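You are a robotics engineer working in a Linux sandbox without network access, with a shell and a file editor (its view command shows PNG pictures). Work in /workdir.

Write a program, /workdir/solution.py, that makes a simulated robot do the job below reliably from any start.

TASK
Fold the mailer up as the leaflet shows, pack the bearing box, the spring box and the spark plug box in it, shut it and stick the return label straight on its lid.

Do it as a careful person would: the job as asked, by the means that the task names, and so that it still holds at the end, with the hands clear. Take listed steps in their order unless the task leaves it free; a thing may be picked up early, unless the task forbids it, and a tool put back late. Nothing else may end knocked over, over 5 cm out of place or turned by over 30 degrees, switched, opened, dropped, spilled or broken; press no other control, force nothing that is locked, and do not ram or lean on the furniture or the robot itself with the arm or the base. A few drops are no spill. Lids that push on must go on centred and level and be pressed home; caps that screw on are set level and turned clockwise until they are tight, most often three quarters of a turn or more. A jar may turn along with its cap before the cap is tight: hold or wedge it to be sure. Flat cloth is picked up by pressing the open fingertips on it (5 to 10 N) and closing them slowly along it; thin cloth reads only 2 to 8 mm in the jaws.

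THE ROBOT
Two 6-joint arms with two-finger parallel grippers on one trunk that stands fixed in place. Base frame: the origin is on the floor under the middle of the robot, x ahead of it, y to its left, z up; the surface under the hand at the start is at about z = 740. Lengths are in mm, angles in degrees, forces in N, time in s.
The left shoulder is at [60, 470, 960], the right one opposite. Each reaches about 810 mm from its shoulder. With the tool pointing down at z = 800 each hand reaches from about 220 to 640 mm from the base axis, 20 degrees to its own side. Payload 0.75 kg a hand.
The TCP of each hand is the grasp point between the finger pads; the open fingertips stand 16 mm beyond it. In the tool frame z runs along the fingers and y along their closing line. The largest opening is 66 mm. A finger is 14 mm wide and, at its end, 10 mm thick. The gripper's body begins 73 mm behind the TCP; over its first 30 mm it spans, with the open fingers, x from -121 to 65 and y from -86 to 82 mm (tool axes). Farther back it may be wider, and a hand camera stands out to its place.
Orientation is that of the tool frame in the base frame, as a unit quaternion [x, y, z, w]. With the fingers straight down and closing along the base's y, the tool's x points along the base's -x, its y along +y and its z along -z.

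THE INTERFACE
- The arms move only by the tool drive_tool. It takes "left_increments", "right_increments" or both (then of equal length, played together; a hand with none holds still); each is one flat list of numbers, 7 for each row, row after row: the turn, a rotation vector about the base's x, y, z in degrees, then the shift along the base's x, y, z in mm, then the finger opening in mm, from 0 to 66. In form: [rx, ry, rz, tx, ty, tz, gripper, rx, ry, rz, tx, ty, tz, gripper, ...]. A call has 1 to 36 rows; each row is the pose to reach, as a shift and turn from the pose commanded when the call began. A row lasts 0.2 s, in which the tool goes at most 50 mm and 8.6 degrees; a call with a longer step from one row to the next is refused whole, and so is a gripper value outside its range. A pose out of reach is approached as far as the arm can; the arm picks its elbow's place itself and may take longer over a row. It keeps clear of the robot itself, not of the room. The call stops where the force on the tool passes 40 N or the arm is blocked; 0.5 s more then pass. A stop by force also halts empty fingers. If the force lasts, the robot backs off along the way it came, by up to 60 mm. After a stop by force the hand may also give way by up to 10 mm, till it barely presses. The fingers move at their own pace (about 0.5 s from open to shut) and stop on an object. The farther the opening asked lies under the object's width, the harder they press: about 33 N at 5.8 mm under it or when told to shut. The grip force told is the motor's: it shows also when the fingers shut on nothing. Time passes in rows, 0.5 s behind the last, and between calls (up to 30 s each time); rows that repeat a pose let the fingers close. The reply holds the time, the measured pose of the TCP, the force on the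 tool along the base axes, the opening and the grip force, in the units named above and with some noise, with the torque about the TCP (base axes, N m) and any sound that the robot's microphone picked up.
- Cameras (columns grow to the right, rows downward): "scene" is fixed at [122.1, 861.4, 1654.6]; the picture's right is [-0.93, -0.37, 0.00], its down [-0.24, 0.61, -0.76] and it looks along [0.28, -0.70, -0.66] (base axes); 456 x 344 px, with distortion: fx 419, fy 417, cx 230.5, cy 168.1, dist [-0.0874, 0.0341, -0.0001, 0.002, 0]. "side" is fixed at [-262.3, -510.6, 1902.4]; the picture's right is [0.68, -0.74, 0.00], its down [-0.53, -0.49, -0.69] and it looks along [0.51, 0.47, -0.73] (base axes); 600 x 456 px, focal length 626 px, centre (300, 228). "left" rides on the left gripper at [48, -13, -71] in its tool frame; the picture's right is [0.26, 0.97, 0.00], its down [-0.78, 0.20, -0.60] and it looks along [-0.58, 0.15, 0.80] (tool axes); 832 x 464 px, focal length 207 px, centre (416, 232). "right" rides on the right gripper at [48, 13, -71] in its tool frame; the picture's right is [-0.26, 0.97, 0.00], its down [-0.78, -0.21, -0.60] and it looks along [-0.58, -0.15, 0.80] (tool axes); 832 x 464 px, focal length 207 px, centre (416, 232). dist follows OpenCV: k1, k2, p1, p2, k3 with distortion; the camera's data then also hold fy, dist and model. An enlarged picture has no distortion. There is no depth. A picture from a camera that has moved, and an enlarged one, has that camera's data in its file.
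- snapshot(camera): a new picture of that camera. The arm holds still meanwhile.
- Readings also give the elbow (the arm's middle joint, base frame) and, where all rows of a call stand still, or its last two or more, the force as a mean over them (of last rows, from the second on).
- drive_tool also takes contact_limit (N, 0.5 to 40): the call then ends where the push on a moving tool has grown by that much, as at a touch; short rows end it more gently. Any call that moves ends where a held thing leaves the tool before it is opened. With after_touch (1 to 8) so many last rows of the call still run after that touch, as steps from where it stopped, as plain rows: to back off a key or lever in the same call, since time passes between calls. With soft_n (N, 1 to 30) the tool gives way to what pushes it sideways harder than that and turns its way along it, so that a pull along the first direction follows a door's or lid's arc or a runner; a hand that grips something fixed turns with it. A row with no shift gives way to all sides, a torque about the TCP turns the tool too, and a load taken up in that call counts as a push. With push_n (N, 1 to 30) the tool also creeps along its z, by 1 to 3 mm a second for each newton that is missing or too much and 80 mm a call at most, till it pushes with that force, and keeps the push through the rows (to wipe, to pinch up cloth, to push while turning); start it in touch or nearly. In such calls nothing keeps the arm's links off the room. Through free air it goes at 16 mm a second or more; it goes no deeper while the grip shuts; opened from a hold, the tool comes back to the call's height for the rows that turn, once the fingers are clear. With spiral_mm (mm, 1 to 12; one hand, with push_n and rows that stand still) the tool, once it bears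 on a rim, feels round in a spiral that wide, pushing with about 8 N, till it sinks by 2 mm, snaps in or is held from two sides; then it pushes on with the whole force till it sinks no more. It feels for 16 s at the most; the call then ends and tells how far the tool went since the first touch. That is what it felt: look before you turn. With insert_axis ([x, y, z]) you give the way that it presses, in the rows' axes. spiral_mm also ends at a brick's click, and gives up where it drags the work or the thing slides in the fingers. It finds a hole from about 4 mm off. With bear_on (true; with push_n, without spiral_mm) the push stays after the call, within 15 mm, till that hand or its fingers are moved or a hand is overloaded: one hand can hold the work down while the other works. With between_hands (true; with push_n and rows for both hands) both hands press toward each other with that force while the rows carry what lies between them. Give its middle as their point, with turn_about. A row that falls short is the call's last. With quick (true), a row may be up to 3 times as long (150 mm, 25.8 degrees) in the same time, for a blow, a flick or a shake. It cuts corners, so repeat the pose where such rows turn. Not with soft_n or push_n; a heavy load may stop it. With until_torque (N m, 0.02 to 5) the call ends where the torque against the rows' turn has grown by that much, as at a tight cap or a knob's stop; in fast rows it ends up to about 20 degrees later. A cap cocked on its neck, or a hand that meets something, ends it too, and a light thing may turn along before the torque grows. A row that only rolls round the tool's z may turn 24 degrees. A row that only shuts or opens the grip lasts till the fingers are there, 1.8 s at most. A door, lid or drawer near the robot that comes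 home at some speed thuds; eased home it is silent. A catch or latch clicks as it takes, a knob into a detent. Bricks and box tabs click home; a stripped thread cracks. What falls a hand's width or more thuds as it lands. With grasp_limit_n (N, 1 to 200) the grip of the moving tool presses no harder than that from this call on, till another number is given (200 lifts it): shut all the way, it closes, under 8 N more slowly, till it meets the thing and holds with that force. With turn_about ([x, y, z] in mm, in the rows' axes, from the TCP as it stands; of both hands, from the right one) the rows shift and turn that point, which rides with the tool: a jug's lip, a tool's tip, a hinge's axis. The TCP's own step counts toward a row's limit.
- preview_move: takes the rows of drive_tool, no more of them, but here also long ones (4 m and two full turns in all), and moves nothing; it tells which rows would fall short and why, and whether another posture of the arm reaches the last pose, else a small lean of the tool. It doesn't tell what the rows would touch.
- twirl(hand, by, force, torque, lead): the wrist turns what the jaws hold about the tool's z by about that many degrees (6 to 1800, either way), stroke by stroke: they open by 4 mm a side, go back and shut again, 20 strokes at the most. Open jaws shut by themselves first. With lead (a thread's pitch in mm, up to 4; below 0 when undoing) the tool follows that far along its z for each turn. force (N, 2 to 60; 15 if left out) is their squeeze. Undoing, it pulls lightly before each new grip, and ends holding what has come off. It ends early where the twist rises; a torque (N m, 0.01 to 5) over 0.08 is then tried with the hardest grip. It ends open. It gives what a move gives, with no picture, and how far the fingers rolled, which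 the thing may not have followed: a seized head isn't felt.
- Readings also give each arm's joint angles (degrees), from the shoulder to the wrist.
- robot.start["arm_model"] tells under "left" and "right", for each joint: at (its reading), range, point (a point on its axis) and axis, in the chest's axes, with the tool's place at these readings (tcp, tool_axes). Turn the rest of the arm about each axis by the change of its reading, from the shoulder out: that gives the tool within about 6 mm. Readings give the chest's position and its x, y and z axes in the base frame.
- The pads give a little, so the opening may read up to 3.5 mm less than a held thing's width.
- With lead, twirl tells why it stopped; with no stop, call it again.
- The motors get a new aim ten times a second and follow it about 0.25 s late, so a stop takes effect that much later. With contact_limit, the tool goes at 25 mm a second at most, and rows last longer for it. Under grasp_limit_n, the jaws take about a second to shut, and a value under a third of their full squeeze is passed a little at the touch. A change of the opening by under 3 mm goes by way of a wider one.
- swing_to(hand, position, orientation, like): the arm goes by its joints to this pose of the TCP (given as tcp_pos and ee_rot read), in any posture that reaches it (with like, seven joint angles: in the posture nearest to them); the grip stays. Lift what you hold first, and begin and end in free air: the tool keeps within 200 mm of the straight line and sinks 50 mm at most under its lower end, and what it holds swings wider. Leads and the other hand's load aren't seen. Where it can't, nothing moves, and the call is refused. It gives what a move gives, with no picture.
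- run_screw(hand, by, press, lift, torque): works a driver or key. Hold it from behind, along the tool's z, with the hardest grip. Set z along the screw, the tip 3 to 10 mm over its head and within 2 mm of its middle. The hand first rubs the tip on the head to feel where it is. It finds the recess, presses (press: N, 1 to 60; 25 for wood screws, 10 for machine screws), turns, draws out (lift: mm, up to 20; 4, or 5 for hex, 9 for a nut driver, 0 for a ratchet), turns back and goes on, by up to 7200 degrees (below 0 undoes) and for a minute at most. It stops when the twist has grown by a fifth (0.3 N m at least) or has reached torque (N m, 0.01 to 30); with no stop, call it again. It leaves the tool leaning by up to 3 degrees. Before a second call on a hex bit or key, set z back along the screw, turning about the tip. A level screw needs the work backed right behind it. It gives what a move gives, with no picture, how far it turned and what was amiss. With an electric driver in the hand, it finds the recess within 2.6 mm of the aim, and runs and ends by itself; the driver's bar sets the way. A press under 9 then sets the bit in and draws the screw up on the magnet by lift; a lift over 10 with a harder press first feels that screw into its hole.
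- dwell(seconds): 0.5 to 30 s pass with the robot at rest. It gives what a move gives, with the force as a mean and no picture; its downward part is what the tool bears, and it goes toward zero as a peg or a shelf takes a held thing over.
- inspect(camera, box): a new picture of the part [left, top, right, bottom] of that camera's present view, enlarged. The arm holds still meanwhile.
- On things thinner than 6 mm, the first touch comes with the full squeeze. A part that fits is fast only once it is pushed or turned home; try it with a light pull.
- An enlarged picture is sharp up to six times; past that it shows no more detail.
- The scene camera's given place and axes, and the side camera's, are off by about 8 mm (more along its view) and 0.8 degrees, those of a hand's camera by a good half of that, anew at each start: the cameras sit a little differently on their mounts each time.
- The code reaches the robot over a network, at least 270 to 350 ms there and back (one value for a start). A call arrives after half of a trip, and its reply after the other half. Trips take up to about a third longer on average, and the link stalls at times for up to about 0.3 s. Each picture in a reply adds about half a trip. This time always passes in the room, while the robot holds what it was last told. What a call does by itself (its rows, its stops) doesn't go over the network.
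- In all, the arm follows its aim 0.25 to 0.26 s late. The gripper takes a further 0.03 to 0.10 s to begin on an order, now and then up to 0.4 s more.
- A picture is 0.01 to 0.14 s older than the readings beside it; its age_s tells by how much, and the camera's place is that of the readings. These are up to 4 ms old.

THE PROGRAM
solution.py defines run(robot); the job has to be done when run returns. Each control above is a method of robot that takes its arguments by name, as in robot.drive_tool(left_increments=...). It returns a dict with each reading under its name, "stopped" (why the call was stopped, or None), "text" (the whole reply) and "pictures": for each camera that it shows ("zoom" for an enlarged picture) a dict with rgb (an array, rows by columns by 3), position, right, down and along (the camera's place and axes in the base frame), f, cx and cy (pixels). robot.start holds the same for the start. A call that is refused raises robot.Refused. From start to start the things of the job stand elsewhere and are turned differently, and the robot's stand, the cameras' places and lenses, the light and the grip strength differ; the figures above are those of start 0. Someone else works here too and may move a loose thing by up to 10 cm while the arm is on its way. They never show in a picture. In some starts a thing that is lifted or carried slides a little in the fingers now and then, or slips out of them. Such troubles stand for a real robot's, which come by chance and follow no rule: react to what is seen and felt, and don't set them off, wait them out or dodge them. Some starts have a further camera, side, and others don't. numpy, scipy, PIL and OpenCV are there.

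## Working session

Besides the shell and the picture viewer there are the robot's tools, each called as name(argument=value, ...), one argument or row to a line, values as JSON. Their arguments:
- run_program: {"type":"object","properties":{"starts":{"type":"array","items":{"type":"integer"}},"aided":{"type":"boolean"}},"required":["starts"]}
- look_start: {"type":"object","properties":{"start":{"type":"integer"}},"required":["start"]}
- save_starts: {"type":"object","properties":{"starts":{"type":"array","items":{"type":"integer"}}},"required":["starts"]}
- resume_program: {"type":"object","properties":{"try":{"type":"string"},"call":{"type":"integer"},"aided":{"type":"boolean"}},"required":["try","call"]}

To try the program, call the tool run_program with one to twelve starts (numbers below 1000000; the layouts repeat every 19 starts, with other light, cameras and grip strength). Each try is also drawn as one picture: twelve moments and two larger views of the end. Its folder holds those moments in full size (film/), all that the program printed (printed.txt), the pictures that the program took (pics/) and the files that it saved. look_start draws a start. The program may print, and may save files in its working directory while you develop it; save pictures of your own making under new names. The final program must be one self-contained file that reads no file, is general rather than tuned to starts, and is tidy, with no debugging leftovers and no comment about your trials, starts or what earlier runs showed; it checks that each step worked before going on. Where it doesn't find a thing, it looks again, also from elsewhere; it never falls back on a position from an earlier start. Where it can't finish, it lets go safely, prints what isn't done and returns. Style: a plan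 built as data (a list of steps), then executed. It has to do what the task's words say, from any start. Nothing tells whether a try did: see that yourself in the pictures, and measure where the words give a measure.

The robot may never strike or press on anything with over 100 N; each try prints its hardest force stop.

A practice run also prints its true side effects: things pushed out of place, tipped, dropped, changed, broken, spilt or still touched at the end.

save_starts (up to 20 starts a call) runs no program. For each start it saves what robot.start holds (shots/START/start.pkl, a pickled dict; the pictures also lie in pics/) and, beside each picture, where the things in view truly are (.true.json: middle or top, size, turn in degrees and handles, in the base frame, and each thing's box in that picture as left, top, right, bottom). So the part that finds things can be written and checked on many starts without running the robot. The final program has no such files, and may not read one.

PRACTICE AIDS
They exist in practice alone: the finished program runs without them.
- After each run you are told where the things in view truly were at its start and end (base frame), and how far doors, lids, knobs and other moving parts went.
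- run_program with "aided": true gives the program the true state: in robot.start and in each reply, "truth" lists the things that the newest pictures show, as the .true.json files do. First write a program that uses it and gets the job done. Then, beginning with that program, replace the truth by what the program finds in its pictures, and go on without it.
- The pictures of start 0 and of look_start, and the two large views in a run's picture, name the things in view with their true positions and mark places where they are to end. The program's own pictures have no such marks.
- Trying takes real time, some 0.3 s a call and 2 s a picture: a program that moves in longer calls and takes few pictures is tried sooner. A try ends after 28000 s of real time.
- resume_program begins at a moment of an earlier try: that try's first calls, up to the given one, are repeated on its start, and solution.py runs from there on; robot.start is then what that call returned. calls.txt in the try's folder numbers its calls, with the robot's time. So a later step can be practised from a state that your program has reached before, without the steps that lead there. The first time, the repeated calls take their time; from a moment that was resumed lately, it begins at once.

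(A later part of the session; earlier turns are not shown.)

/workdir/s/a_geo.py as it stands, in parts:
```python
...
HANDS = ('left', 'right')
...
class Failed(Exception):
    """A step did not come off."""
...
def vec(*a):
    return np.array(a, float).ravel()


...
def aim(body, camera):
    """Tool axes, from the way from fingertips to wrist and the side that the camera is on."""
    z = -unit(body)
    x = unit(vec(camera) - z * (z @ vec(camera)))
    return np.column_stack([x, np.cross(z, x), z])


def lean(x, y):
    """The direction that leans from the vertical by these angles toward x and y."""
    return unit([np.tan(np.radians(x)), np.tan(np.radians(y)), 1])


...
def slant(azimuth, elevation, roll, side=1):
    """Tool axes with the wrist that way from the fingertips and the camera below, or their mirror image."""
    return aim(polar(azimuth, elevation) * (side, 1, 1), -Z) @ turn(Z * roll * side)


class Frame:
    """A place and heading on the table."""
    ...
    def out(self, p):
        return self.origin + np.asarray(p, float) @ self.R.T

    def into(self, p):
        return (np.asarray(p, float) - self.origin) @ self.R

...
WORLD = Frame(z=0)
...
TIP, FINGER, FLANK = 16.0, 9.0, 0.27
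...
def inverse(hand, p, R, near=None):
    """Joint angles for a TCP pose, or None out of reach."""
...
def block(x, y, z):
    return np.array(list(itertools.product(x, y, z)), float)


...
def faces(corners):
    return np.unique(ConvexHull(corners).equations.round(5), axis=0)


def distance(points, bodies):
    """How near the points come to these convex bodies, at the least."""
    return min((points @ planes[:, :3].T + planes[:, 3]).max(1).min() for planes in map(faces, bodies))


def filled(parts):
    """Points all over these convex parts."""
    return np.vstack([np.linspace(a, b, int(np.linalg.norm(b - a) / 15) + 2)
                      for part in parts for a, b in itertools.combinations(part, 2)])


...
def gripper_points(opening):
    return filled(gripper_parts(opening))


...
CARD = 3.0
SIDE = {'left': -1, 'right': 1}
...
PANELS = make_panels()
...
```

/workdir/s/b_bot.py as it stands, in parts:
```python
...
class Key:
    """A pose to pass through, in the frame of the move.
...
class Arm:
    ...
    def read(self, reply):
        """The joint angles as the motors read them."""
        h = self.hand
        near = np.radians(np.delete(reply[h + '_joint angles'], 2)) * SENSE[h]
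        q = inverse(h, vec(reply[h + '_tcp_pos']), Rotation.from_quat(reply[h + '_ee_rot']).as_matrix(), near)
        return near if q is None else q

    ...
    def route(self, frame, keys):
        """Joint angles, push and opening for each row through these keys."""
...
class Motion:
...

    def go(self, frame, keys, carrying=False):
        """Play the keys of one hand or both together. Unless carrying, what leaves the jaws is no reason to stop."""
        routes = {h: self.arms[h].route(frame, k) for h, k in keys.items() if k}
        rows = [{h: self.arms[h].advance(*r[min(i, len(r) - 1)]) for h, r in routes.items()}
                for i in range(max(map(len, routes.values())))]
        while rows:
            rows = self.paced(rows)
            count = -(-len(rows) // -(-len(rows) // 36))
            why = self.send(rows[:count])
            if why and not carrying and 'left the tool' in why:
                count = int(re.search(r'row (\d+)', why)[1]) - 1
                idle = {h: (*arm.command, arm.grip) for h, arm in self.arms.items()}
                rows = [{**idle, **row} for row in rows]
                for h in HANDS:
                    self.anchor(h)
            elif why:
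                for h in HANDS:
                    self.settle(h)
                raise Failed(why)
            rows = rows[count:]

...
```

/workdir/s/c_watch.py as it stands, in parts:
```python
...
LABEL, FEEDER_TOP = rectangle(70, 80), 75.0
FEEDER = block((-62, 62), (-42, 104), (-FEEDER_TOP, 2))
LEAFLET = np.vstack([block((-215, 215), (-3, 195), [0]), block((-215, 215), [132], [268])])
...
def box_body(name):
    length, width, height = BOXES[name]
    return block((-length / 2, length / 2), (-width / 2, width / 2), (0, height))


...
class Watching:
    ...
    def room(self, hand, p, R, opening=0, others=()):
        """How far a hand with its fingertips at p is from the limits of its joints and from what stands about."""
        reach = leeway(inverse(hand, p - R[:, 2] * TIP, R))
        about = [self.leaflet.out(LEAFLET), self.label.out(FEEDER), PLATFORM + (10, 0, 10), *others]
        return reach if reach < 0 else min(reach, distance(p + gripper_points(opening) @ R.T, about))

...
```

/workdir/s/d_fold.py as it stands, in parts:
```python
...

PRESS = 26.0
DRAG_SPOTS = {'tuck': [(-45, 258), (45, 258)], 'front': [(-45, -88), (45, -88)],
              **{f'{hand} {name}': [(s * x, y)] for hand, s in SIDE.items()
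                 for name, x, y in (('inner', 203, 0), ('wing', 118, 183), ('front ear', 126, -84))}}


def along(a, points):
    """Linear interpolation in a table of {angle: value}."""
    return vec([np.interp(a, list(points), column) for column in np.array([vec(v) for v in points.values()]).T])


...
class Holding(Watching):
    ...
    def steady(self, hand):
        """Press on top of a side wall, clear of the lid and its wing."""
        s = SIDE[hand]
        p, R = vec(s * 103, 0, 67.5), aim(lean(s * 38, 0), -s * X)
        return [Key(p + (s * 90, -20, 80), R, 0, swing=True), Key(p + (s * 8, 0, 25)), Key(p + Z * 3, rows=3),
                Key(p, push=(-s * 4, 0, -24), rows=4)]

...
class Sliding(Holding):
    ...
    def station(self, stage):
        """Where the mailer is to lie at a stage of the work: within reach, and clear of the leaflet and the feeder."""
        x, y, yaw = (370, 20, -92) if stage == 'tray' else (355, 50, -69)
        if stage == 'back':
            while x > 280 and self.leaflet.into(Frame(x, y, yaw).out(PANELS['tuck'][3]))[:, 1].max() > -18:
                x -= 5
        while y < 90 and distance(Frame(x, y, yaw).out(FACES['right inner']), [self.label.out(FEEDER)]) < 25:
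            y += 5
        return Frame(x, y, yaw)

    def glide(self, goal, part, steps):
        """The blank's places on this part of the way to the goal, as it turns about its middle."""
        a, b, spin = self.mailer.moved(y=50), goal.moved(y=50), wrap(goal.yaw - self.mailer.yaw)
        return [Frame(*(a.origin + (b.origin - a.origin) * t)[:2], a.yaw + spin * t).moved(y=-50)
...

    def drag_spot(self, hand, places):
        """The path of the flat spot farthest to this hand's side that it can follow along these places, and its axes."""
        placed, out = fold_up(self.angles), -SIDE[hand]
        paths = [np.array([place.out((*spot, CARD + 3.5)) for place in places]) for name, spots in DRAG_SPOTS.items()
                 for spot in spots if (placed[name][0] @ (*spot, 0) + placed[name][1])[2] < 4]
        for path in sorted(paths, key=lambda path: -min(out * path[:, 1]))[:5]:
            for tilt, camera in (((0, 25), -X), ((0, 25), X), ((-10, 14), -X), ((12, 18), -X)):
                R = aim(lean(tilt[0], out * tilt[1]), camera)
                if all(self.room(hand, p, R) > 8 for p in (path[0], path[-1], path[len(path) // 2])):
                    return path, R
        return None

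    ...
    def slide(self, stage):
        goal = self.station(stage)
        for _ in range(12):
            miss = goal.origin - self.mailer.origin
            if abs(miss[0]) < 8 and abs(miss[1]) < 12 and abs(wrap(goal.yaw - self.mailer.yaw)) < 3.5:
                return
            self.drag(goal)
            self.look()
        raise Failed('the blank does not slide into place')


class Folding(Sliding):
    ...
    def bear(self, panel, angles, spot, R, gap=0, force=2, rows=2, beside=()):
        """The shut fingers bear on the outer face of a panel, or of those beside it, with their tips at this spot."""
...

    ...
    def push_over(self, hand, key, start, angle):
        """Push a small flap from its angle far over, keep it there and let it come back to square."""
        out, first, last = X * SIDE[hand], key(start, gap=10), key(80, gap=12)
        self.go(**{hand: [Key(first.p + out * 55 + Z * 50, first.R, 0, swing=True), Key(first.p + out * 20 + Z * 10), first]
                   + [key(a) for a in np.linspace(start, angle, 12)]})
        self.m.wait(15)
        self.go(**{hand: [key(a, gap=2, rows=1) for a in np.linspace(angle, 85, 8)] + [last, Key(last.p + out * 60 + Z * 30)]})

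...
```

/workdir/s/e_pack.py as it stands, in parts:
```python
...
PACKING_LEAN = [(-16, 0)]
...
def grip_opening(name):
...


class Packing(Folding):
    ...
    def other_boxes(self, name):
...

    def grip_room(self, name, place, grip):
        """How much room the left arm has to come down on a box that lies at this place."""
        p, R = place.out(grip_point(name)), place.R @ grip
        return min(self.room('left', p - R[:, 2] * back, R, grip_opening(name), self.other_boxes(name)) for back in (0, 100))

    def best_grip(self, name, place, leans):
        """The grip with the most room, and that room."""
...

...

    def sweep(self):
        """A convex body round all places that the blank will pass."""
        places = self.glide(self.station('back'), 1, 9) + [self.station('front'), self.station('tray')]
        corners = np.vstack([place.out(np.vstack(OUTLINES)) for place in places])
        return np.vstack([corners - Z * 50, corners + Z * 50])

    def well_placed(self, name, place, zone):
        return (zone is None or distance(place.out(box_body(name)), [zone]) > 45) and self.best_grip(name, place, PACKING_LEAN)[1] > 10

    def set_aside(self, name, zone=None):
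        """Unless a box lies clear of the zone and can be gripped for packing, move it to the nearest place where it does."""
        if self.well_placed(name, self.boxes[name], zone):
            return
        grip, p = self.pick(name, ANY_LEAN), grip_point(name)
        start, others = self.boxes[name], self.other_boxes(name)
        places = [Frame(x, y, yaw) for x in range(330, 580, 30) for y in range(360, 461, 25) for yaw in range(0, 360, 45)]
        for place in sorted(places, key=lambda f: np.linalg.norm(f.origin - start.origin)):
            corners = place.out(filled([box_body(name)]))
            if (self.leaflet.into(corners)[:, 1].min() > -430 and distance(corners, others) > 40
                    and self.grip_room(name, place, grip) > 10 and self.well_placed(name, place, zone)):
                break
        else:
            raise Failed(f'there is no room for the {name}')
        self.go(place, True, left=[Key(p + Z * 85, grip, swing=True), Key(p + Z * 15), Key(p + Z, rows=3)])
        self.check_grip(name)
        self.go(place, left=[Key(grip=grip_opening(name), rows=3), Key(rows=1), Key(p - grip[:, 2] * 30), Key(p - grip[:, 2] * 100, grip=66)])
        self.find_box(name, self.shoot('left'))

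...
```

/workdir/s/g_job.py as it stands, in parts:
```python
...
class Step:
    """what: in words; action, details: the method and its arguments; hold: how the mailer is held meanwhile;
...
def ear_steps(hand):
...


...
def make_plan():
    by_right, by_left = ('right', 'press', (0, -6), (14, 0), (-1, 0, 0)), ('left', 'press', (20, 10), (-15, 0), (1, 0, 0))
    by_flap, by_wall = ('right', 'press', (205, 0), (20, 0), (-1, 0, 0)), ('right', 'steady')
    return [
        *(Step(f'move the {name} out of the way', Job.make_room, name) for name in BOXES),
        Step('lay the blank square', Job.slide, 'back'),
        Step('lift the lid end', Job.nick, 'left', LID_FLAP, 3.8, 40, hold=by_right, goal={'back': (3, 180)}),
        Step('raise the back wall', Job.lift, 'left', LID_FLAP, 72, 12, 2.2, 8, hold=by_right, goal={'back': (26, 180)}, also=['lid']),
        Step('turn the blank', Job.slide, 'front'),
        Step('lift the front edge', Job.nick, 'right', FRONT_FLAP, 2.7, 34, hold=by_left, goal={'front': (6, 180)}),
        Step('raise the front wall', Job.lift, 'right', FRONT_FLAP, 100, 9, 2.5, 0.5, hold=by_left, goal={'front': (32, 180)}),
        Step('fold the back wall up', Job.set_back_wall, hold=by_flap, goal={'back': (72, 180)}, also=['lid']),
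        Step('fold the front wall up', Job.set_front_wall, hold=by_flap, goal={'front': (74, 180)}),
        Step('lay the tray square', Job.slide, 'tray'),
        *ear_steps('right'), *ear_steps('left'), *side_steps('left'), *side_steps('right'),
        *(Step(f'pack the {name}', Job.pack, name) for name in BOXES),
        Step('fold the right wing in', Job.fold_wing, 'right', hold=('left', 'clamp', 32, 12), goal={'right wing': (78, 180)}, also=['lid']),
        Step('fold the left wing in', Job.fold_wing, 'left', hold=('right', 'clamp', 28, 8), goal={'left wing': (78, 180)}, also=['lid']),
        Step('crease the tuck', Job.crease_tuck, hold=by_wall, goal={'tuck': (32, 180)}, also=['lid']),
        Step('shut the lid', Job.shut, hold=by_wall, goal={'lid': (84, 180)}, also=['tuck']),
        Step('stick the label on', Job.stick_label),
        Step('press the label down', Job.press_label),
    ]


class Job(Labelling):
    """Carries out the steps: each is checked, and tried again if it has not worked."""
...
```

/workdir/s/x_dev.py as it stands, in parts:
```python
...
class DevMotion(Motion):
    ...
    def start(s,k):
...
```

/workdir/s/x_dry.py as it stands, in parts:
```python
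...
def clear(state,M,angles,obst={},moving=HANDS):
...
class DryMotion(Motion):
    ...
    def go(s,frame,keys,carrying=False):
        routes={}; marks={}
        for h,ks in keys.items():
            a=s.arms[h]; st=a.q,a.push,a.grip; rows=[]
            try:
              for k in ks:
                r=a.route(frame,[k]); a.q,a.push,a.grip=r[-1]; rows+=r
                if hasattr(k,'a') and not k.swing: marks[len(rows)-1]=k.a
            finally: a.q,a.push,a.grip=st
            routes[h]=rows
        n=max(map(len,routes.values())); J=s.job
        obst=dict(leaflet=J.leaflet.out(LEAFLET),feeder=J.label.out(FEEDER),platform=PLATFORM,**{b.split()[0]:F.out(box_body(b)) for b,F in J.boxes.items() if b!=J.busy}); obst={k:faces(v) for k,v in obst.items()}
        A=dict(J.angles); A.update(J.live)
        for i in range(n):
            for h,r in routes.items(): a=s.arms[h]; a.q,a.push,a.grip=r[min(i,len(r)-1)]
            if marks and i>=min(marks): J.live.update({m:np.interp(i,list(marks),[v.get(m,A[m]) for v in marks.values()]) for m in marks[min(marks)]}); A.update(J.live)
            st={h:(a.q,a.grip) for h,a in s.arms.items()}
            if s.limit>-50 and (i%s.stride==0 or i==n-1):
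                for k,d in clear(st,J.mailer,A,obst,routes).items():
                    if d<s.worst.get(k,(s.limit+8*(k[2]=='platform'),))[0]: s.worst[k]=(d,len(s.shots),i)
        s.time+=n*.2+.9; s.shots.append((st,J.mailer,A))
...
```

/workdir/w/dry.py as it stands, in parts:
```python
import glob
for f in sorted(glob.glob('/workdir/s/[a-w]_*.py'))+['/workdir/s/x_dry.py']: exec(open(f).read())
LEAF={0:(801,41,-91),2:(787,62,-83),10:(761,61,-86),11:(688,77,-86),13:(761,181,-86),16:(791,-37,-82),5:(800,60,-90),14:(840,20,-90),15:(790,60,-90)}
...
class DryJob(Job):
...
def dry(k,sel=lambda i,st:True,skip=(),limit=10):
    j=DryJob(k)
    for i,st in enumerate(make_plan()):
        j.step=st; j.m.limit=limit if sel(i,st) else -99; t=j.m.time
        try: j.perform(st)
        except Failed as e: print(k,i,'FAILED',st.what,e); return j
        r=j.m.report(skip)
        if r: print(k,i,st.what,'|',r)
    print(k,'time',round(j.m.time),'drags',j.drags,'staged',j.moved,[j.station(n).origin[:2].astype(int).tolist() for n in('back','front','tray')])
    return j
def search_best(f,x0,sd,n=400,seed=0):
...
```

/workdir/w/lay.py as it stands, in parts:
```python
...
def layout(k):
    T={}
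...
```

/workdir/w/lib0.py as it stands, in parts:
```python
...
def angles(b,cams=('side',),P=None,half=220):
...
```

```bash
cd /workdir && sed -i "s/LID_FLAP, 72, 12, 2.2, 8,/LID_FLAP, 66, 12, 2.2, 12,/; s/('left', 'press', (20, 10), (-15, 0), (1, 0, 0))/('left', 'press', (15, 15), (-16, 4), (1, 0, 0))/" s/g_job.py && cat > w/t3.py <<'E'
exec(open('/workdir/w/dry.py').read())
if sys.argv[1]=='env':
    SAMP={n:p[:1] for n,p in SAMP.items()}
    for k in sys.argv[2:]: j=dry(int(k),skip=[lambda k:k[2] in PANELS or k[2]=='table' or k[2][0]=='R' or (k[1]=='fing' and k[2]=='feeder' and 0)],limit=8)
else: j=dry(0,lambda i,s:i in(5,7,8))
E
python3 w/t3.py x; (OMP_NUM_THREADS=1 python3 w/t3.py env 1 2 3 4 5 6 7 8 9 > w/o1.txt 2>&1 &  OMP_NUM_THREADS=1 python3 w/t3.py env 10 11 12 13 14 15 16 17 18 > w/o2.txt 2>&1; wait); cat w/o1.txt w/o2.txt | grep -v "24 pack the spark plug box | l.fing/[bs][a-z]*=-\?[012]#[0-9@]* l.fing/[bs][a-z]*=-\?[012]#[0-9@]*$" | grep -v "29 stick the label on | r.fing/feeder=-[0-9#@]*$"
```

```text
0 5 raise the back wall | l.fing/lwing=-5#22@2 l.fing/lid=4#22@4 l.fing/tuck=4#23@6 r.rail/lid=8#22@14
0 7 lift the front edge | r.fing/front=-2#30@8 r.fing/rfront ear=3#30@8 r.rail/platform=10#29@21
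0 8 raise the front wall | r.fing/front=-2#33@2 r.fing/rfront ear=0#33@2 r.rail/platform=12#32@16
0 time 1081 drags 2 staged 2 [[355, 50], [355, 50], [370, 20]]
1 7 lift the front edge | r.rail/platform=9#29@21
1 8 raise the front wall | r.rail/platform=11#32@16
1 29 stick the label on | r.fing/feeder=-16#149@8 r.joint/limit=6#152@6
1 time 1057 drags 2 staged 2 [[355, 50], [355, 50], [370, 20]]
2 7 lift the front edge | r.rail/platform=9#29@21
2 8 raise the front wall | r.rail/platform=10#32@16
2 time 1070 drags 2 staged 2 [[355, 50], [355, 50], [370, 20]]
3 7 lift the front edge | r.rail/platform=9#32@21
3 8 raise the front wall | r.rail/platform=11#35@16
3 9 fold the back wall up | r.d405/feeder=-18#44@24
3 10 fold the front wall up | r.d405/feeder=-18#48@2
lay the tray square: no two spots of the blank are in reach
3 11 FAILED lay the tray square no two spots of the blank are in reach
move the spark plug box out of the way: there is no room for the spark plug box
4 2 FAILED move the spark plug box out of the way there is no room for the spark plug box
5 3 lay the blank square | r.rail/feeder=8#14@14
5 7 lift the front edge | r.rail/platform=11#38@20
5 8 raise the front wall | r.rail/platform=12#41@16
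5 29 stick the label on | r.fing/feeder=-16#158@8 r.joint/limit=6#161@6
5 time 1147 drags 5 staged 2 [[355, 50], [355, 50], [370, 20]]
move the spark plug box out of the way: there is no room for the spark plug box
6 2 FAILED move the spark plug box out of the way there is no room for the spark plug box
7 7 lift the front edge | r.rail/platform=10#29@21
7 8 raise the front wall | r.rail/platform=12#32@16
7 9 fold the back wall up | r.d405/feeder=-18#41@24
7 10 fold the front wall up | r.d405/feeder=-18#46@2
7 11 lay the tray square | r.d405/feeder=-18#48@0
7 13 fold the right back ear in | r.cube/feeder=-14#58@26 r.wrist/feeder=-3#58@26 r.rail/feeder=2#58@26 r.fing/feeder=5#58@24
7 29 stick the label on | r.fing/feeder=-16#149@8 r.joint/limit=6#152@6
7 time 1091 drags 2 staged 2 [[355, 50], [355, 50], [370, 20]]
8 7 lift the front edge | r.rail/platform=9#23@21
8 8 raise the front wall | r.rail/platform=11#26@16
8 9 fold the back wall up | r.d405/feeder=-18#35@10
8 10 fold the front wall up | r.d405/feeder=-18#40@8
lay the tray square: no two spots of the blank are in reach
8 11 FAILED lay the tray square no two spots of the blank are in reach
9 7 lift the front edge | r.rail/platform=9#23@21
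9 8 raise the front wall | r.rail/platform=10#26@16
9 9 fold the back wall up | r.d405/feeder=4#35@32
9 10 fold the front wall up | r.d405/feeder=4#40@8
9 11 lay the tray square | r.d405/feeder=4#42@0
9 13 fold the right back ear in | r.rail/feeder=-5#52@24
9 29 stick the label on | r.fing/feeder=-16#143@8 r.joint/limit=6#146@6
9 time 1050 drags 2 staged 1 [[355, 50], [355, 50], [370, 20]]
10 7 lift the front edge | r.rail/platform=9#29@21
10 8 raise the front wall | r.rail/platform=10#32@16
10 29 stick the label on | r.fing/feeder=-16#149@8 r.joint/limit=6#152@6
10 time 1087 drags 2 staged 2 [[350, 50], [355, 50], [370, 20]]
11 4 lift the lid end | r.rail/platform=15#22@40
11 5 raise the back wall | r.rail/platform=15#29@4
turn the blank: no two spots of the blank are in reach
11 6 FAILED turn the blank no two spots of the blank are in reach
12 7 lift the front edge | r.rail/platform=9#29@21
12 8 raise the front wall | r.rail/platform=11#32@16
12 time 1097 drags 2 staged 2 [[355, 50], [355, 50], [370, 20]]
13 4 lift the lid end | r.joint/limit=6#13@4
13 5 raise the back wall | r.joint/limit=6#15@0
13 6 turn the blank | r.joint/limit=6#19@0
13 7 lift the front edge | r.rail/platform=9#23@21
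13 8 raise the front wall | r.rail/platform=11#26@16
13 9 fold the back wall up | r.d405/feeder=-18#35@22 r.fing/feeder=7#32@39
13 10 fold the front wall up | r.d405/feeder=-18#39@0 r.fing/feeder=7#39@0
lay the tray square: no two spots of the blank are in reach
13 11 FAILED lay the tray square no two spots of the blank are in reach
14 0 move the bearing box out of the way | l.fing/leaflet=5#2@6 l.joint/limit=6#2@8
14 7 lift the front edge | r.rail/platform=9#23@21
14 8 raise the front wall | r.rail/platform=11#26@16
14 29 stick the label on | r.fing/feeder=-16#143@8 r.joint/limit=6#146@6
14 time 1050 drags 2 staged 1 [[355, 50], [355, 50], [370, 20]]
15 7 lift the front edge | r.rail/platform=12#35@20
15 8 raise the front wall | r.rail/platform=12#38@16
15 time 1136 drags 4 staged 2 [[355, 50], [355, 50], [370, 20]]
16 3 lay the blank square | r.rail/feeder=0#20@48
16 7 lift the front edge | r.rail/platform=9#35@21
16 8 raise the front wall | r.rail/platform=11#38@16
16 9 fold the back wall up | r.d405/feeder=-5#44@36
16 10 fold the front wall up | r.d405/feeder=-5#51@0
16 11 lay the tray square | r.d405/feeder=-5#54@0 r.rail/feeder=8#57@14
16 13 fold the right back ear in | r.rail/feeder=2#64@22
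16 29 stick the label on | r.fing/feeder=-16#155@8 r.joint/limit=6#158@6
16 time 1116 drags 2 staged 3 [[355, 50], [355, 50], [370, 20]]
17 7 lift the front edge | r.rail/platform=10#29@21
17 8 raise the front wall | r.rail/platform=12#32@16
17 time 1090 drags 2 staged 2 [[355, 50], [355, 50], [370, 20]]
18 7 lift the front edge | r.rail/platform=9#29@21
18 8 raise the front wall | r.rail/platform=11#32@16
18 time 1075 drags 2 staged 2 [[355, 50], [355, 50], [370, 20]]
```

```bash
cd /workdir && python3 - <<'E'
s=open('s/d_fold.py').read()
s=s.replace("(((0, 25), -X), ((0, 25), X), ((-10, 14), -X), ((12, 18), -X))","(((0, 25), -X), ((0, 25), X), ((-22, 0), -out * Y), ((22, 8), -out * Y), ((-6, 3), -X))")
s=s.replace("self.room(hand, p, R) > 8 for p","self.room(hand, p, R) > 6 for p")
open('s/d_fold.py','w').write(s)
s=open('s/c_watch.py').read()
s=s.replace("(-FEEDER_TOP, 2)","(-FEEDER_TOP, 0)")
open('s/c_watch.py','w').write(s)
s=open('s/g_job.py').read()
s=s.replace("(205, 0), (20, 0)","(214, 0), (9, 0)")
open('s/g_job.py','w').write(s)
E
cat > w/t5.py <<'E'
exec(open('/workdir/w/dry.py').read())
j=dry(4,lambda i,s:False)
print({n:(f.origin,f.yaw) for n,f in j.boxes.items()})
n='spark plug box'; g,r=j.best_grip(n,j.boxes[n],ANY_LEAN); print(g,r); zone=j.sweep()
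for x in (330,390,450):
  for y in (385,435):
    print(x,y,[(round(j.grip_room(n,Frame(x,y,a),g)),round(j.best_grip(n,Frame(x,y,a),PACKING_LEAN)[1]),round(distance(Frame(x,y,a).out(box_body(n)),[zone]))) for a in (0,45,90,180,270)])
E
python3 w/t5.py
```

```text
move the spark plug box out of the way: there is no room for the spark plug box
4 2 FAILED move the spark plug box out of the way there is no room for the spark plug box
{'bearing box': (array([511., 381., 740.]), 169.0), 'spring box': (array([390., 385., 740.]), 90), 'spark plug box': (array([310., 335., 740.]), -79.0)}
[[ 0.9  0.   0.5]
 [ 0.  -1.   0. ]
 [ 0.5  0.  -0.9]] 18.17677095990166
330 385 [(-32, 15, 84), (-5, 6, 58), (-1, 0, 51), (10, 15, 84), (-1, 0, 51)]
330 435 [(-32, 15, 133), (-5, 6, 108), (-1, 6, 101), (10, 15, 133), (7, 6, 101)]
390 385 [(-8, -8, 83), (-7, -8, 56), (2, 2, 52), (-8, -8, 83), (2, 2, 52)]
390 435 [(-8, -8, 133), (-7, -6, 105), (2, 6, 102), (-8, -8, 133), (7, 6, 102)]
450 385 [(10, 15, 88), (-1, 2, 66), (-5, -1, 64), (6, 15, 88), (-1, -1, 64)]
450 435 [(10, 14, 137), (10, 8, 114), (-1, 6, 112), (9, 14, 137), (7, 6, 112)]
```

```bash
cd /workdir && python3 - <<'E'
s=open('s/e_pack.py').read()
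a=s.index("        start, others = self.boxes[name]"); b=s.index("        else:\n            raise Failed(f'there is no room")
s=s[:a]+'''        start, others = self.boxes[name], self.other_boxes(name)

        def cost(place):
            return np.linalg.norm(place.origin - start.origin) - 5 * min(distance(place.out(box_body(name)), others), 60)
        for place in sorted((Frame(*p) for p in itertools.product(range(320, 590, 25), range(360, 461, 25), range(0, 360, 45))), key=cost):
            if (self.leaflet.into(place.out(box_body(name)))[:, 1].min() > -430 and self.grip_room(name, place, grip) > 7
                    and self.well_placed(name, place, zone, 9)):
                break
'''+s[b:]
s=s.replace('''    def well_placed(self, name, place, zone):
        return (zone is None or distance(place.out(box_body(name)), [zone]) > 45) and self.best_grip(name, place, PACKING_LEAN)[1] > 10
''','''    def well_placed(self, name, place, zone, room=5):
        return ((zone is None or distance(place.out(box_body(name)), [zone]) > 40 + room)
                and self.best_grip(name, place, PACKING_LEAN)[1] > room)
''')
open('s/e_pack.py','w').write(s)
E
cat > w/t5.py <<'E'
exec(open('/workdir/w/dry.py').read())
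j=DryJob(0); j.angles.update(front=86,back=82)
feeder=faces(block((205,400),(20,200),(0,76))+0)
def f_ear(h,a,x,wall='back',gap=0):
    s=SIDE[h]; w=1 if wall=='back' else -1; ear=f'{h} {wall} ear'; A={**j.angles,ear:a,f'{h} front ear':92 if w>0 else a}
    k=j.bear(ear,A,(s*(138-w*4),w*74),slant(*x,s),gap=gap); M=Frame(370,20,-92); R=M.R@k.R; q=inverse(h,M.out(k.p)-R[:,2]*TIP,R)
    if q is None: return None
    d={kk[1:]:v for kk,v in clear({h:(q,0)},M,A,{'platform':faces(PLATFORM+(10,0,10))}).items() if not(kk[1]=='fing' and kk[2] in(ear,wall))}
    P=k.p+gripper_points(0)@k.R.T; low=P[(P[:,2]<82)&(P[:,1]>20)]
    if h=='right' and len(low): d['lateral']=225-low[:,0].max()
    return d
for a,x in {0:(0,42,-60),40:(-10,42,-27),80:(-20,42,6),120:(-20,39,0),155:(-21,37,-3)}.items():
    print(a,x,sorted([(k,round(v)) for k,v in f_ear('right',a,x).items()],key=lambda i:i[1])[:4])
    def f(x):
        d=f_ear('right',a,x); e=f_ear('left',a,x)
        return d and e and {**d,**{('L',k):v for k,v in e.items()}}
    search_best(f,(0,55,0) if a<60 else x,vec(10,6,20),200)
E
python3 w/t5.py
```

```text
0 (0, 42, -60) [('lateral', -56), (('rail', 'table'), 11), (('rail', 'right wing'), 13), (('fing', 'right wing'), 19)]
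[ 8. 68. 27.] -14.9 [('lateral', -12), (('L', ('rail', 'left wing')), -6), (('rail', 'right wing'), -6), (('L', ('wrist', 'left wing')), -4), (('wrist', 'right wing'), -4), (('L', ('fing', 'left wing')), -4)]
40 (-10, 42, -27) [('lateral', -43), (('cube', 'right inner'), 16), (('fing', 'right wing'), 21), (('cube', 'table'), 21)]
[60. 49. 56.] -10.9 [('lateral', -6), (('L', ('fing', 'left wing')), -4), (('fing', 'right wing'), -4), (('rail', 'right wing'), -1), (('L', ('rail', 'left wing')), -1), (('wrist', 'right wing'), 1)]
80 (-20, 42, 6) [('lateral', -24), (('cube', 'right inner'), 15), (('d405', 'right wing'), 17), (('fing', 'right front ear'), 25)]
[-39.  50. -10.] 13.6 [(('fing', 'right front ear'), 19), (('L', ('fing', 'left front ear')), 19), (('d405', 'right wing'), 24), (('L', ('d405', 'left wing')), 25), (('fing', 'right wing'), 25), (('L', ('fing', 'left wing')), 25)]
120 (-20, 39, 0) [('lateral', 4), (('fing', 'right front ear'), 9), (('cube', 'right top'), 13), (('cube', 'right inner'), 13)]
[-16.  41.   1.] 3.8 [(('fing', 'right front ear'), 11), (('L', ('fing', 'left front ear')), 11), (('L', ('rail', 'left wing')), 11), (('rail', 'right wing'), 11), ('lateral', 14), (('L', ('cube', 'left inner')), 16)]
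155 (-21, 37, -3) [(('rail', 'right wing'), 4), (('fing', 'right front ear'), 8), (('cube', 'right outer'), 9), (('cube', 'right top'), 10)]
[-21.  38.   1.] -1.6 [(('L', ('rail', 'left wing')), 6), (('rail', 'right wing'), 6), (('fing', 'right front ear'), 8), (('L', ('fing', 'left front ear')), 8), (('L', ('cube', 'left inner')), 11), (('L', ('cube', 'left top')), 11)]
```

```bash
cd /workdir && cat > w/t5.py <<'E'
exec(open('/workdir/w/dry.py').read())
j=DryJob(0); j.angles.update(front=86,back=82)
FD=[block((-61,61),(-19,103),(-75,0)),block((-35,35),(-41,0),(-3,0))]
LB={k:Frame(*layout(k)['return label']['centre'][:2],layout(k)['return label']['yaw'],815) for k in (3,4,6,7,8,9,13,16)}
def pts(a,x,gap=0,off=(0,0,0),wall='back'):
    w=1 if wall=='back' else -1; ear=f'right {wall} ear'; k=j.bear(ear,{**j.angles,ear:a},(138-w*4,w*74),slant(*x,1),gap=gap); return k.p+off+gripper_points(0)@k.R.T
def need(P):
    return [next((y for y in range(20,140,5) if distance(Frame(370,y,-92).out(P),[L.out(b) for b in FD])>8),999) for L in LB.values()]
print(list(LB))
for tab in ({0:(0,42,-60),80:(-20,42,6),155:(-21,37,-3)},{0:(0,50,0),80:(-25,47,0),155:(-21,37,-3)},{0:(-12,50,0),80:(-30,47,0),155:(-21,37,-3)},{0:(0,52,20),80:(-30,48,0),155:(-21,37,-3)},{0:(-15,48,-30),80:(-30,48,0),155:(-21,37,-3)}):
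    print(tab); print('  ',need(np.vstack([pts(a,along(a,tab)) for a in (0,20,40,60,80)])),need(pts(0,along(0,tab),10,(20,0,10))),need(pts(0,along(0,tab),10,(20,0,25))))
    for a in (0,20,40,60,80):
      for h in HANDS:
        s=SIDE[h]; ear=f'{h} back ear'; A={**j.angles,ear:a,f'{h} front ear':92}
        k=j.bear(ear,A,(s*134,74),slant(*along(a,tab),s)); M=Frame(370,20,-92); R=M.R@k.R; q=inverse(h,M.out(k.p)-R[:,2]*TIP,R)
        d={kk[1:]:v for kk,v in clear({h:(q,0)},M,A,{'platform':faces(PLATFORM+(10,0,10))}).items() if not(kk[1]=='fing' and kk[2] in(ear,'back'))}
        if h=='right' or d['joint','limit']<15: print('      ',a,h,k.p.round(),sorted([(k,round(v)) for k,v in d.items()],key=lambda i:i[1])[:3])
tab={0: (-1, 47, 50), 80: (-12, 48, 3), 155: (0, 43, 21)}
print('front',need(np.vstack([pts(a,along(a,tab),wall='front') for a in (0,20,40,60,80)])))
k=j.steady('right')[-1]; print('steady',need(k.p+gripper_points(0)@j.steady('right')[0].R.T))
k=SIDE_FLAP['right'].key(0,gap=8); print('hook',need(k.p-k.R@k.at+gripper_points(0)@k.R.T))
E
python3 w/t5.py
```

```text
[3, 4, 6, 7, 8, 9, 13, 16]
{0: (0, 42, -60), 80: (-20, 42, 6), 155: (-21, 37, -3)}
   [85, 20, 115, 25, 40, 20, 100, 20] [110, 35, 135, 45, 65, 20, 120, 20] [95, 30, 115, 45, 60, 20, 110, 20]
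       0 right [134.  79.  16.] [(('rail', 'table'), 11), (('rail', 'right wing'), 13), (('fing', 'right wing'), 19)]
       20 right [138.  63.  18.] [(('rail', 'right wing'), 17), (('fing', 'right wing'), 20), (('rail', 'table'), 20)]
       40 right [134.  47.  20.] [(('cube', 'right inner'), 16), (('fing', 'right wing'), 21), (('cube', 'table'), 21)]
       60 right [126.  35.  22.] [(('cube', 'right inner'), 14), (('fing', 'right wing'), 22), (('cube', 'table'), 24)]
       80 right [115.  27.  23.] [(('cube', 'right inner'), 15), (('d405', 'right wing'), 17), (('fing', 'right front ear'), 25)]
{0: (0, 50, 0), 80: (-25, 47, 0), 155: (-21, 37, -3)}
   [70, 20, 95, 20, 30, 20, 90, 20] [90, 25, 115, 45, 50, 20, 100, 20] [85, 20, 110, 40, 40, 20, 95, 20]
       0 right [134.  83.  15.] [(('d405', 'right wing'), -7), (('d405', 'lid'), 11), (('d405', 'tuck'), 15)]
       20 right [139.  67.  18.] [(('d405', 'right wing'), 0), (('d405', 'lid'), 15), (('d405', 'tuck'), 19)]
       40 right [136.  49.  20.] [(('d405', 'right wing'), 4), (('d405', 'lid'), 19), (('cube', 'right inner'), 26)]
       60 right [127.  36.  22.] [(('d405', 'right wing'), 14), (('cube', 'right inner'), 24), (('fing', 'right wing'), 25)]
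       80 right [116.  28.  23.] [(('d405', 'right wing'), 19), (('fing', 'right front ear'), 23), (('fing', 'right wing'), 23)]
{0: (-12, 50, 0), 80: (-30, 47, 0), 155: (-21, 37, -3)}
   [70, 20, 100, 20, 25, 20, 85, 20] [95, 20, 120, 25, 50, 20, 105, 20] [95, 20, 120, 25, 50, 20, 105, 20]
       0 right [134.  88.  15.] [(('d405', 'right wing'), -9), (('d405', 'lid'), 9), (('d405', 'tuck'), 13)]
       20 right [140.  69.  17.] [(('d405', 'right wing'), 1), (('d405', 'lid'), 16), (('d405', 'tuck'), 20)]
       40 right [138.  51.  20.] [(('d405', 'right wing'), 7), (('d405', 'lid'), 21), (('cube', 'right inner'), 24)]
       60 right [128.  36.  22.] [(('d405', 'right wing'), 14), (('cube', 'right inner'), 24), (('fing', 'right wing'), 30)]
       80 right [116.  28.  23.] [(('d405', 'right wing'), 19), (('fing', 'right front ear'), 23), (('cube', 'right inner'), 24)]
{0: (0, 52, 20), 80: (-30, 48, 0), 155: (-21, 37, -3)}
   [65, 20, 100, 25, 30, 20, 85, 20] [90, 20, 120, 30, 45, 20, 105, 20] [85, 20, 110, 20, 40, 20, 100, 20]
       0 right [134.  83.  15.] [(('d405', 'right wing'), 3), (('fing', 'right wing'), 12), (('rail', 'right wing'), 16)]
       20 right [138.  65.  18.] [(('d405', 'right wing'), -3), (('d405', 'lid'), 10), (('d405', 'tuck'), 14)]
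       40 right [136.  49.  20.] [(('d405', 'right wing'), 3), (('d405', 'lid'), 16), (('d405', 'tuck'), 19)]
       60 right [128.  36.  22.] [(('d405', 'right wing'), 8), (('d405', 'lid'), 20), (('fing', 'right wing'), 29)]
       80 right [116.  28.  23.] [(('d405', 'right wing'), 18), (('fing', 'right front ear'), 23), (('fing', 'right wing'), 26)]
{0: (-15, 48, -30), 80: (-30, 48, 0), 155: (-21, 37, -3)}
   [70, 20, 105, 20, 30, 20, 90, 20] [90, 25, 115, 45, 45, 20, 105, 20] [90, 20, 115, 35, 45, 20, 105, 20]
       0 right [134.  97.  14.] [(('d405', 'right wing'), -5), (('d405', 'lid'), 15), (('d405', 'tuck'), 18)]
       20 right [142.  74.  17.] [(('d405', 'right wing'), 8), (('cube', 'right inner'), 24), (('fing', 'right wing'), 26)]
       40 right [139.  52.  20.] [(('d405', 'right wing'), 17), (('cube', 'right inner'), 24), (('fing', 'right wing'), 25)]
       60 right [129.  37.  22.] [(('d405', 'right wing'), 20), (('cube', 'right inner'), 24), (('fing', 'right wing'), 25)]
       80 right [116.  28.  23.] [(('d405', 'right wing'), 18), (('fing', 'right front ear'), 23), (('fing', 'right wing'), 26)]
front [30, 20, 20, 20, 20, 20, 20, 20]
steady [30, 20, 20, 20, 20, 20, 20, 20]
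hook [35, 20, 45, 20, 20, 20, 35, 20]
```

```bash
cd /workdir && cat >> w/t5.py <<'E'
print('-----')
tab={0:(0,42,-60),80:(-20,42,6),155:(-21,37,-3)}; tf={0: (-1, 47, 50), 80: (-12, 48, 3), 155: (0, 43, 21)}
for nm,P in dict(back=np.vstack([pts(a,along(a,tab)) for a in (0,20,40,60,80)]+[pts(0,along(0,tab),10)]),app=pts(0,along(0,tab),10,(8,0,25)),front=np.vstack([pts(a,along(a,tf),wall='front') for a in (0,20,40,60,80)]+[pts(0,along(0,tf),10,wall='front')])).items():
  for zz in (82,30):
    Q=P[P[:,2]<zz]; print(nm,zz,[(y,int(Q[abs(Q[:,1]-y)<10][:,0].max())) for y in range(-180,200,20) if (abs(Q[:,1]-y)<10).any()])
E
python3 w/t5.py | sed -n '/-----/,$p'
```

```text
-----
back 82 [(-80, 217), (-60, 226), (-40, 251), (-20, 260), (0, 274), (20, 268), (40, 281), (60, 281), (80, 279), (100, 288), (120, 258), (140, 258), (160, 234)]
back 30 [(-20, 212), (0, 258), (20, 247), (40, 261), (60, 273), (80, 254), (100, 240), (120, 233), (140, 233)]
app 82 [(20, 272), (40, 281), (60, 289), (80, 281), (100, 267), (120, 261), (140, 266), (160, 232)]
app 30 []
front 82 [(-160, 227), (-140, 251), (-120, 267), (-100, 267), (-80, 272), (-60, 284), (-40, 284), (-20, 281), (0, 275), (20, 271), (40, 253), (60, 202)]
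front 30 [(-100, 174), (-80, 191), (-60, 263), (-40, 263), (-20, 162), (0, 139)]
```

```bash
cd /workdir && python3 - <<'E'
s=open('s/c_watch.py').read()
s=s.replace("FEEDER = block((-62, 62), (-42, 104), (-FEEDER_TOP, 0))","FEEDER = [block((-61, 61), (-19, 103), (-FEEDER_TOP, 0)), block((-35, 35), (-41, 0), (-FEEDER_TOP, 0))]")
s=s.replace("self.label.out(FEEDER), PLATFORM","*map(self.label.out, FEEDER), PLATFORM")
open('s/c_watch.py','w').write(s)
s=open('s/d_fold.py').read()
s=s.replace("PRESS = 26.0\n","""PRESS = 26.0
FLAP_ROOM = block((-268, 268), (-62, 62), [20])
EAR_ROOM = np.vstack([block((-288, 288), (-60, 105), [20]), block((-255, 255), (-140, 150), [20])])
""")
a=s.index("        x, y, yaw = (370"); b=s.index("        return Frame(x, y, yaw)\n")
s=s[:a]+'''        x, y, yaw = (355, 50, -69) if stage in ('back', 'front') else (370, 20, -92)
        while stage == 'back' and x > 280 and self.leaflet.into(Frame(x, y, yaw).out(PANELS['tuck'][3]))[:, 1].max() > -18:
            x -= 5
        needed, feeder = filled([EAR_ROOM if stage == 'ears' else FLAP_ROOM]), [self.label.out(part) for part in FEEDER]
        while y < 130 and distance(Frame(x, y, yaw).out(needed), feeder) < 4:
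            y += 5
'''+s[b:]
s=s.replace("abs(miss[0]) < 8 and abs(miss[1]) < 12","abs(miss[0]) < 8 and abs(miss[1]) < 10")
s=s.replace("Key(first.p + out * 55 + Z * 50, first.R, 0, swing=True), Key(first.p + out * 20 + Z * 10), first]","Key(first.p + out * 50 + Z * 80, first.R, 0, swing=True), Key(first.p + out * 8 + Z * 22), first]")
s=s.replace("Key(last.p + out * 60 + Z * 30)]","Key(last.p + out * 25 + Z * 22), Key(last.p + out * 60 + Z * 70)]")
open('s/d_fold.py','w').write(s)
s=open('s/e_pack.py').read()
a=s.index("    def sweep(self)"); b=s.index("    def set_aside")
s=s[:a]+'''    def sweep(self):
        """Convex bodies round all places that the blank and the hands at work on it will pass."""
        blank = np.vstack(OUTLINES)
        parts = [place.out(blank) for place in [*self.glide(self.station('back'), 1, 9), self.station('ears')]]
        parts += [self.station(stage).out(np.vstack([blank, room])) for stage, room in (('front', FLAP_ROOM), ('tray', EAR_ROOM))]
        return [np.vstack([corners - Z * 80, corners + Z * 80]) for corners in parts]

    def well_placed(self, name, place, zone, room=5):
        return ((not zone or distance(place.out(filled([box_body(name)])), zone) > 15 + room)
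                and self.best_grip(name, place, PACKING_LEAN)[1] > room)

'''+s[b:]
s=s.replace("def set_aside(self, name, zone=None)","def set_aside(self, name, zone=())").replace("self.well_placed(name, place, zone, 9)","self.well_placed(name, place, zone, 10)")
open('s/e_pack.py','w').write(s)
s=open('s/g_job.py').read()
s=s.replace("""        Step('lay the tray square', Job.slide, 'tray'),
        *ear_steps('right'), *ear_steps('left'),""","""        Step('lay the tray square', Job.slide, 'ears'),
        *ear_steps('right'),
        Step('bring the tray to the middle', Job.slide, 'tray'),
        *ear_steps('left'),""")
open('s/g_job.py','w').write(s)
s=open('s/x_dry.py').read()
s=s.replace("feeder=J.label.out(FEEDER),","feeder=J.label.out(FEEDER[0]),label=J.label.out(FEEDER[1]),")
open('s/x_dry.py','w').write(s)
s=open('w/dry.py').read()
s=s.replace("for n in('back','front','tray')","for n in('back','front','ears','tray')")
open('w/dry.py','w').write(s)
E
cat > w/t3.py <<'E'
exec(open('/workdir/w/dry.py').read())
if sys.argv[1]=='env':
    SAMP={n:p[:1] for n,p in SAMP.items()}
    for k in sys.argv[2:]: j=dry(int(k),skip=[lambda k:k[2] in PANELS or k[2]=='table' or k[2][0]=='R' or k[1:]==('fing','label')],limit=6)
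else: j=dry(int(sys.argv[1]),lambda i,s:str(i) in sys.argv[2:])
E
cat > w/env.sh <<'E'
(OMP_NUM_THREADS=1 python3 w/t3.py env 0 1 2 3 4 5 6 7 8 9 > w/o1.txt 2>&1 &  OMP_NUM_THREADS=1 python3 w/t3.py env 10 11 12 13 14 15 16 17 18 > w/o2.txt 2>&1; wait); cat w/o1.txt w/o2.txt | grep -v "pack the spark plug box | l.fing/[bs][a-z]*=-\?[012]#[0-9@]* l.fing/[bs][a-z]*=-\?[012]#[0-9@]*$" | grep -v "front [a-z]* | r.rail/platform=\(9\|1.\)#[0-9@]*$"
E
python3 w/t3.py 0 9 10 12 13 15 16 26 27; sh w/env.sh
```

```text
move the spark plug box out of the way: the left hand cannot go straight to [420. 460. 837.]
0 2 FAILED move the spark plug box out of the way the left hand cannot go straight to [420. 460. 837.]
move the spark plug box out of the way: the left hand cannot go straight to [420. 460. 837.]
0 2 FAILED move the spark plug box out of the way the left hand cannot go straight to [420. 460. 837.]
1 30 stick the label on | r.fing/feeder=2#149@10 r.joint/limit=6#152@6
1 time 1055 drags 2 staged 2 [[355, 50], [355, 50], [370, 20], [370, 20]]
2 30 stick the label on | r.fing/feeder=2#149@10
2 time 1068 drags 2 staged 2 [[355, 50], [355, 50], [370, 20], [370, 20]]
lay the tray square: the right hand cannot go straight to [ 362. -107.  746.]
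3 11 FAILED lay the tray square the right hand cannot go straight to [ 362. -107.  746.]
lay the tray square: the right hand cannot go straight to [ 378. -175.  746.]
4 11 FAILED lay the tray square the right hand cannot go straight to [ 378. -175.  746.]
5 30 stick the label on | r.fing/feeder=2#158@10
5 time 1146 drags 5 staged 2 [[355, 50], [355, 50], [370, 20], [370, 20]]
lay the tray square: the right hand cannot go straight to [354. -75. 746.]
6 11 FAILED lay the tray square the right hand cannot go straight to [354. -75. 746.]
7 30 stick the label on | r.fing/feeder=2#158@10 r.joint/limit=5#161@6
7 time 1126 drags 3 staged 3 [[355, 50], [355, 50], [370, 35], [370, 20]]
lay the blank square: the right hand cannot go straight to [ 344. -164.  756.]
8 3 FAILED lay the blank square the right hand cannot go straight to [ 344. -164.  756.]
9 30 stick the label on | r.fing/feeder=2#143@10 r.joint/limit=6#146@6
9 time 1044 drags 2 staged 1 [[355, 50], [355, 50], [370, 20], [370, 20]]
10 30 stick the label on | r.fing/feeder=2#149@10 r.joint/limit=6#152@6
10 time 1079 drags 2 staged 2 [[350, 50], [355, 50], [370, 20], [370, 20]]
turn the blank: no two spots of the blank are in reach
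11 6 FAILED turn the blank no two spots of the blank are in reach
12 30 stick the label on | r.fing/feeder=2#149@12
12 time 1091 drags 2 staged 2 [[355, 50], [355, 50], [370, 20], [370, 20]]
lay the blank square: the right hand cannot go straight to [ 333. -187.  756.]
13 3 FAILED lay the blank square the right hand cannot go straight to [ 333. -187.  756.]
14 0 move the bearing box out of the way | l.fing/leaflet=5#2@6
14 30 stick the label on | r.fing/feeder=2#149@10 r.joint/limit=6#152@6
14 time 1086 drags 2 staged 2 [[355, 50], [355, 50], [370, 20], [370, 20]]
15 30 stick the label on | r.fing/feeder=2#155@10
15 time 1140 drags 4 staged 2 [[355, 50], [355, 50], [370, 20], [370, 20]]
16 30 stick the label on | r.fing/feeder=2#155@10 r.joint/limit=6#158@6
16 time 1114 drags 2 staged 3 [[355, 50], [355, 50], [370, 20], [370, 20]]
17 30 stick the label on | r.fing/feeder=2#149@10
17 time 1067 drags 2 staged 2 [[355, 50], [355, 50], [370, 20], [370, 20]]
18 30 stick the label on | r.fing/feeder=1#155@12
18 time 1115 drags 2 staged 3 [[355, 50], [355, 50], [370, 20], [370, 20]]
```

```bash
cd /workdir && python3 - <<'E'
s=open('s/b_bot.py').read()
s=s.replace('''    def go(self, frame, keys, carrying=False):
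''','''    def can(self, hand, frame, keys):
        try:
            return bool(self.arms[hand].route(frame, keys))
        except Failed:
            return False

    def go(self, frame, keys, carrying=False):
''')
open('s/b_bot.py','w').write(s)
s=open('s/d_fold.py').read()
a=s.index("DRAG_SPOTS = {"); b=s.index("\n\ndef along")
s=s[:a]+'''DRAG_SPOTS = [(name.format(hand), (s * x, y), bonus) for hand, s in SIDE.items() for name, x, y, bonus in (
    ('{} inner', 203, 0, 25), ('{} inner', 200, 38, 0), ('{} outer', 135, 30, 0), ('{} wing', 118, 183, 0),
    ('{} front ear', 126, -84, 0), ('front', 45, -88, 0), ('tuck', 45, 258, 0))]
'''+s[b:]
a=s.index("        paths = [np.array([place.out((*spot"); b=s.index("        return None\n")
s=s[:a]+'''        paths = [(np.array([place.out((*spot, CARD + 3.5)) for place in places]), bonus) for name, spot, bonus in DRAG_SPOTS
                 if (placed[name][0] @ (*spot, 0) + placed[name][1])[2] < 4]
        for path, _ in sorted(paths, key=lambda option: -min(out * option[0][:, 1]) - option[1])[:6]:
            marks = [path[0] + Z * 90, path[0], path[len(path) // 2], path[-1], path[-1] + Z * 90]
            for tilt, camera in (((0, 25), -X), ((0, 25), X), ((-22, 0), -out * Y), ((-18, 0), out * Y), ((-6, 3), -X)):
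                R = aim(lean(tilt[0], out * tilt[1]), camera)
                if (all(self.room(hand, p, R) > 6 for p in marks)
                        and self.m.can(hand, WORLD, [Key(marks[0], R, swing=True), *map(Key, marks)])):
                    return path, R
'''+s[b:]
open('s/d_fold.py','w').write(s)
s=open('s/e_pack.py').read()
s=s.replace('''        return min(self.room('left', p - R[:, 2] * back, R, grip_opening(name), self.other_boxes(name)) for back in (0, 100))
''','''        marks = [p - R[:, 2] * 100, p, p + Z * 85]
        if not self.m.can('left', WORLD, [Key(marks[0], R, swing=True, rows=1), *map(Key, marks)]):
            return -1
        return min(self.room('left', mark, R, grip_opening(name), self.other_boxes(name)) for mark in marks[:2])
''').replace("marks = [p - R[:, 2] * 100, p, p + Z * 85]","marks = [p - R[:, 2] * 100, p]")
s=s.replace("left=[Key(p + Z * 85, grip, swing=True), Key(p + Z * 15), Key(p + Z, rows=3)]","left=[Key(p - grip[:, 2] * 70 + Z * 20, grip, swing=True), Key(p + Z * 20), Key(p + Z, rows=3)]")
open('s/e_pack.py','w').write(s)
E
python3 w/t3.py 0 9 10 12 13 15 16 26 27; sh w/env.sh | grep -v "on | r.fing/feeder=[12]#[0-9@]*\( r.joint/limit=[56]#[0-9@]*\)\?$"
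```

```text
0 9 fold the back wall up | l.fing/lwing=-7#41@16 l.fing/lid=-1#41@24 l.fing/back=0#41@28 l.fing/tuck=5#41@2 l.fing/lback ear=9#41@30
0 10 fold the front wall up | l.fing/front=-2#45@2
0 12 fold the right front ear in | l.fing/front=-6#53@44 r.fing/rfront ear=-0#55@20 r.fing/front=2#55@42
0 13 fold the right back ear in | l.fing/front=-6#58@0 r.fing/rback ear=-1#58@36 r.rail/rwing=5#58@53 r.fing/rfront ear=6#59@2 r.cube/router=8#59@0 r.cube/rtop=9#59@0 r.cube/rinner=9#58@53
0 15 fold the left front ear in | r.fing/front=-6#63@44 l.fing/lfront ear=-0#65@18 l.fing/front=2#65@40
0 16 fold the left back ear in | r.fing/front=-6#68@0 l.fing/lback ear=-1#68@44 l.rail/lwing=4#68@54 l.rail/table=7#68@30 l.fing/lfront ear=9#69@2 l.cube/louter=10#68@54
0 26 fold the right wing in | l.fing/front=-6#121@50 r.fing/rwing=-0#123@38
0 27 fold the left wing in | l.fing/front=-6#126@0 r.fing/front=-6#128@58 l.fing/lwing=-0#130@40
0 time 1078 drags 2 staged 2 [[355, 50], [355, 50], [370, 20], [370, 20]]
0 time 1078 drags 2 staged 2 [[355, 50], [355, 50], [370, 20], [370, 20]]
1 time 1055 drags 2 staged 2 [[355, 50], [355, 50], [370, 20], [370, 20]]
2 time 1068 drags 2 staged 2 [[355, 50], [355, 50], [370, 20], [370, 20]]
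3 30 stick the label on | r.joint/limit=1#155@6 r.fing/feeder=2#152@10
3 time 1093 drags 3 staged 2 [[355, 50], [355, 50], [370, 95], [370, 55]]
4 time 1068 drags 2 staged 1 [[355, 50], [355, 50], [370, 20], [370, 20]]
5 time 1146 drags 5 staged 2 [[355, 50], [355, 50], [370, 20], [370, 20]]
6 13 fold the right back ear in | r.joint/limit=3#58@26
6 21 lift the right side flap | r.cube/label=6#89@18
6 time 1108 drags 3 staged 2 [[355, 75], [355, 75], [370, 120], [370, 20]]
7 time 1126 drags 3 staged 3 [[355, 50], [355, 50], [370, 35], [370, 20]]
8 13 fold the right back ear in | r.rail/feeder=-1#52@26
8 time 1062 drags 3 staged 1 [[355, 50], [355, 50], [370, 50], [370, 20]]
9 time 1044 drags 2 staged 1 [[355, 50], [355, 50], [370, 20], [370, 20]]
10 time 1079 drags 2 staged 2 [[350, 50], [355, 50], [370, 20], [370, 20]]
turn the blank: no two spots of the blank are in reach
11 6 FAILED turn the blank no two spots of the blank are in reach
12 time 1091 drags 2 staged 2 [[355, 50], [355, 50], [370, 20], [370, 20]]
13 time 1056 drags 3 staged 1 [[355, 70], [355, 70], [370, 105], [370, 65]]
14 0 move the bearing box out of the way | l.fing/leaflet=5#2@6
14 time 1085 drags 2 staged 2 [[355, 50], [355, 50], [370, 20], [370, 20]]
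15 time 1140 drags 4 staged 2 [[355, 50], [355, 50], [370, 20], [370, 20]]
16 time 1114 drags 2 staged 3 [[355, 50], [355, 50], [370, 20], [370, 20]]
17 time 1067 drags 2 staged 2 [[355, 50], [355, 50], [370, 20], [370, 20]]
18 time 1108 drags 2 staged 3 [[355, 50], [355, 50], [370, 20], [370, 20]]
```

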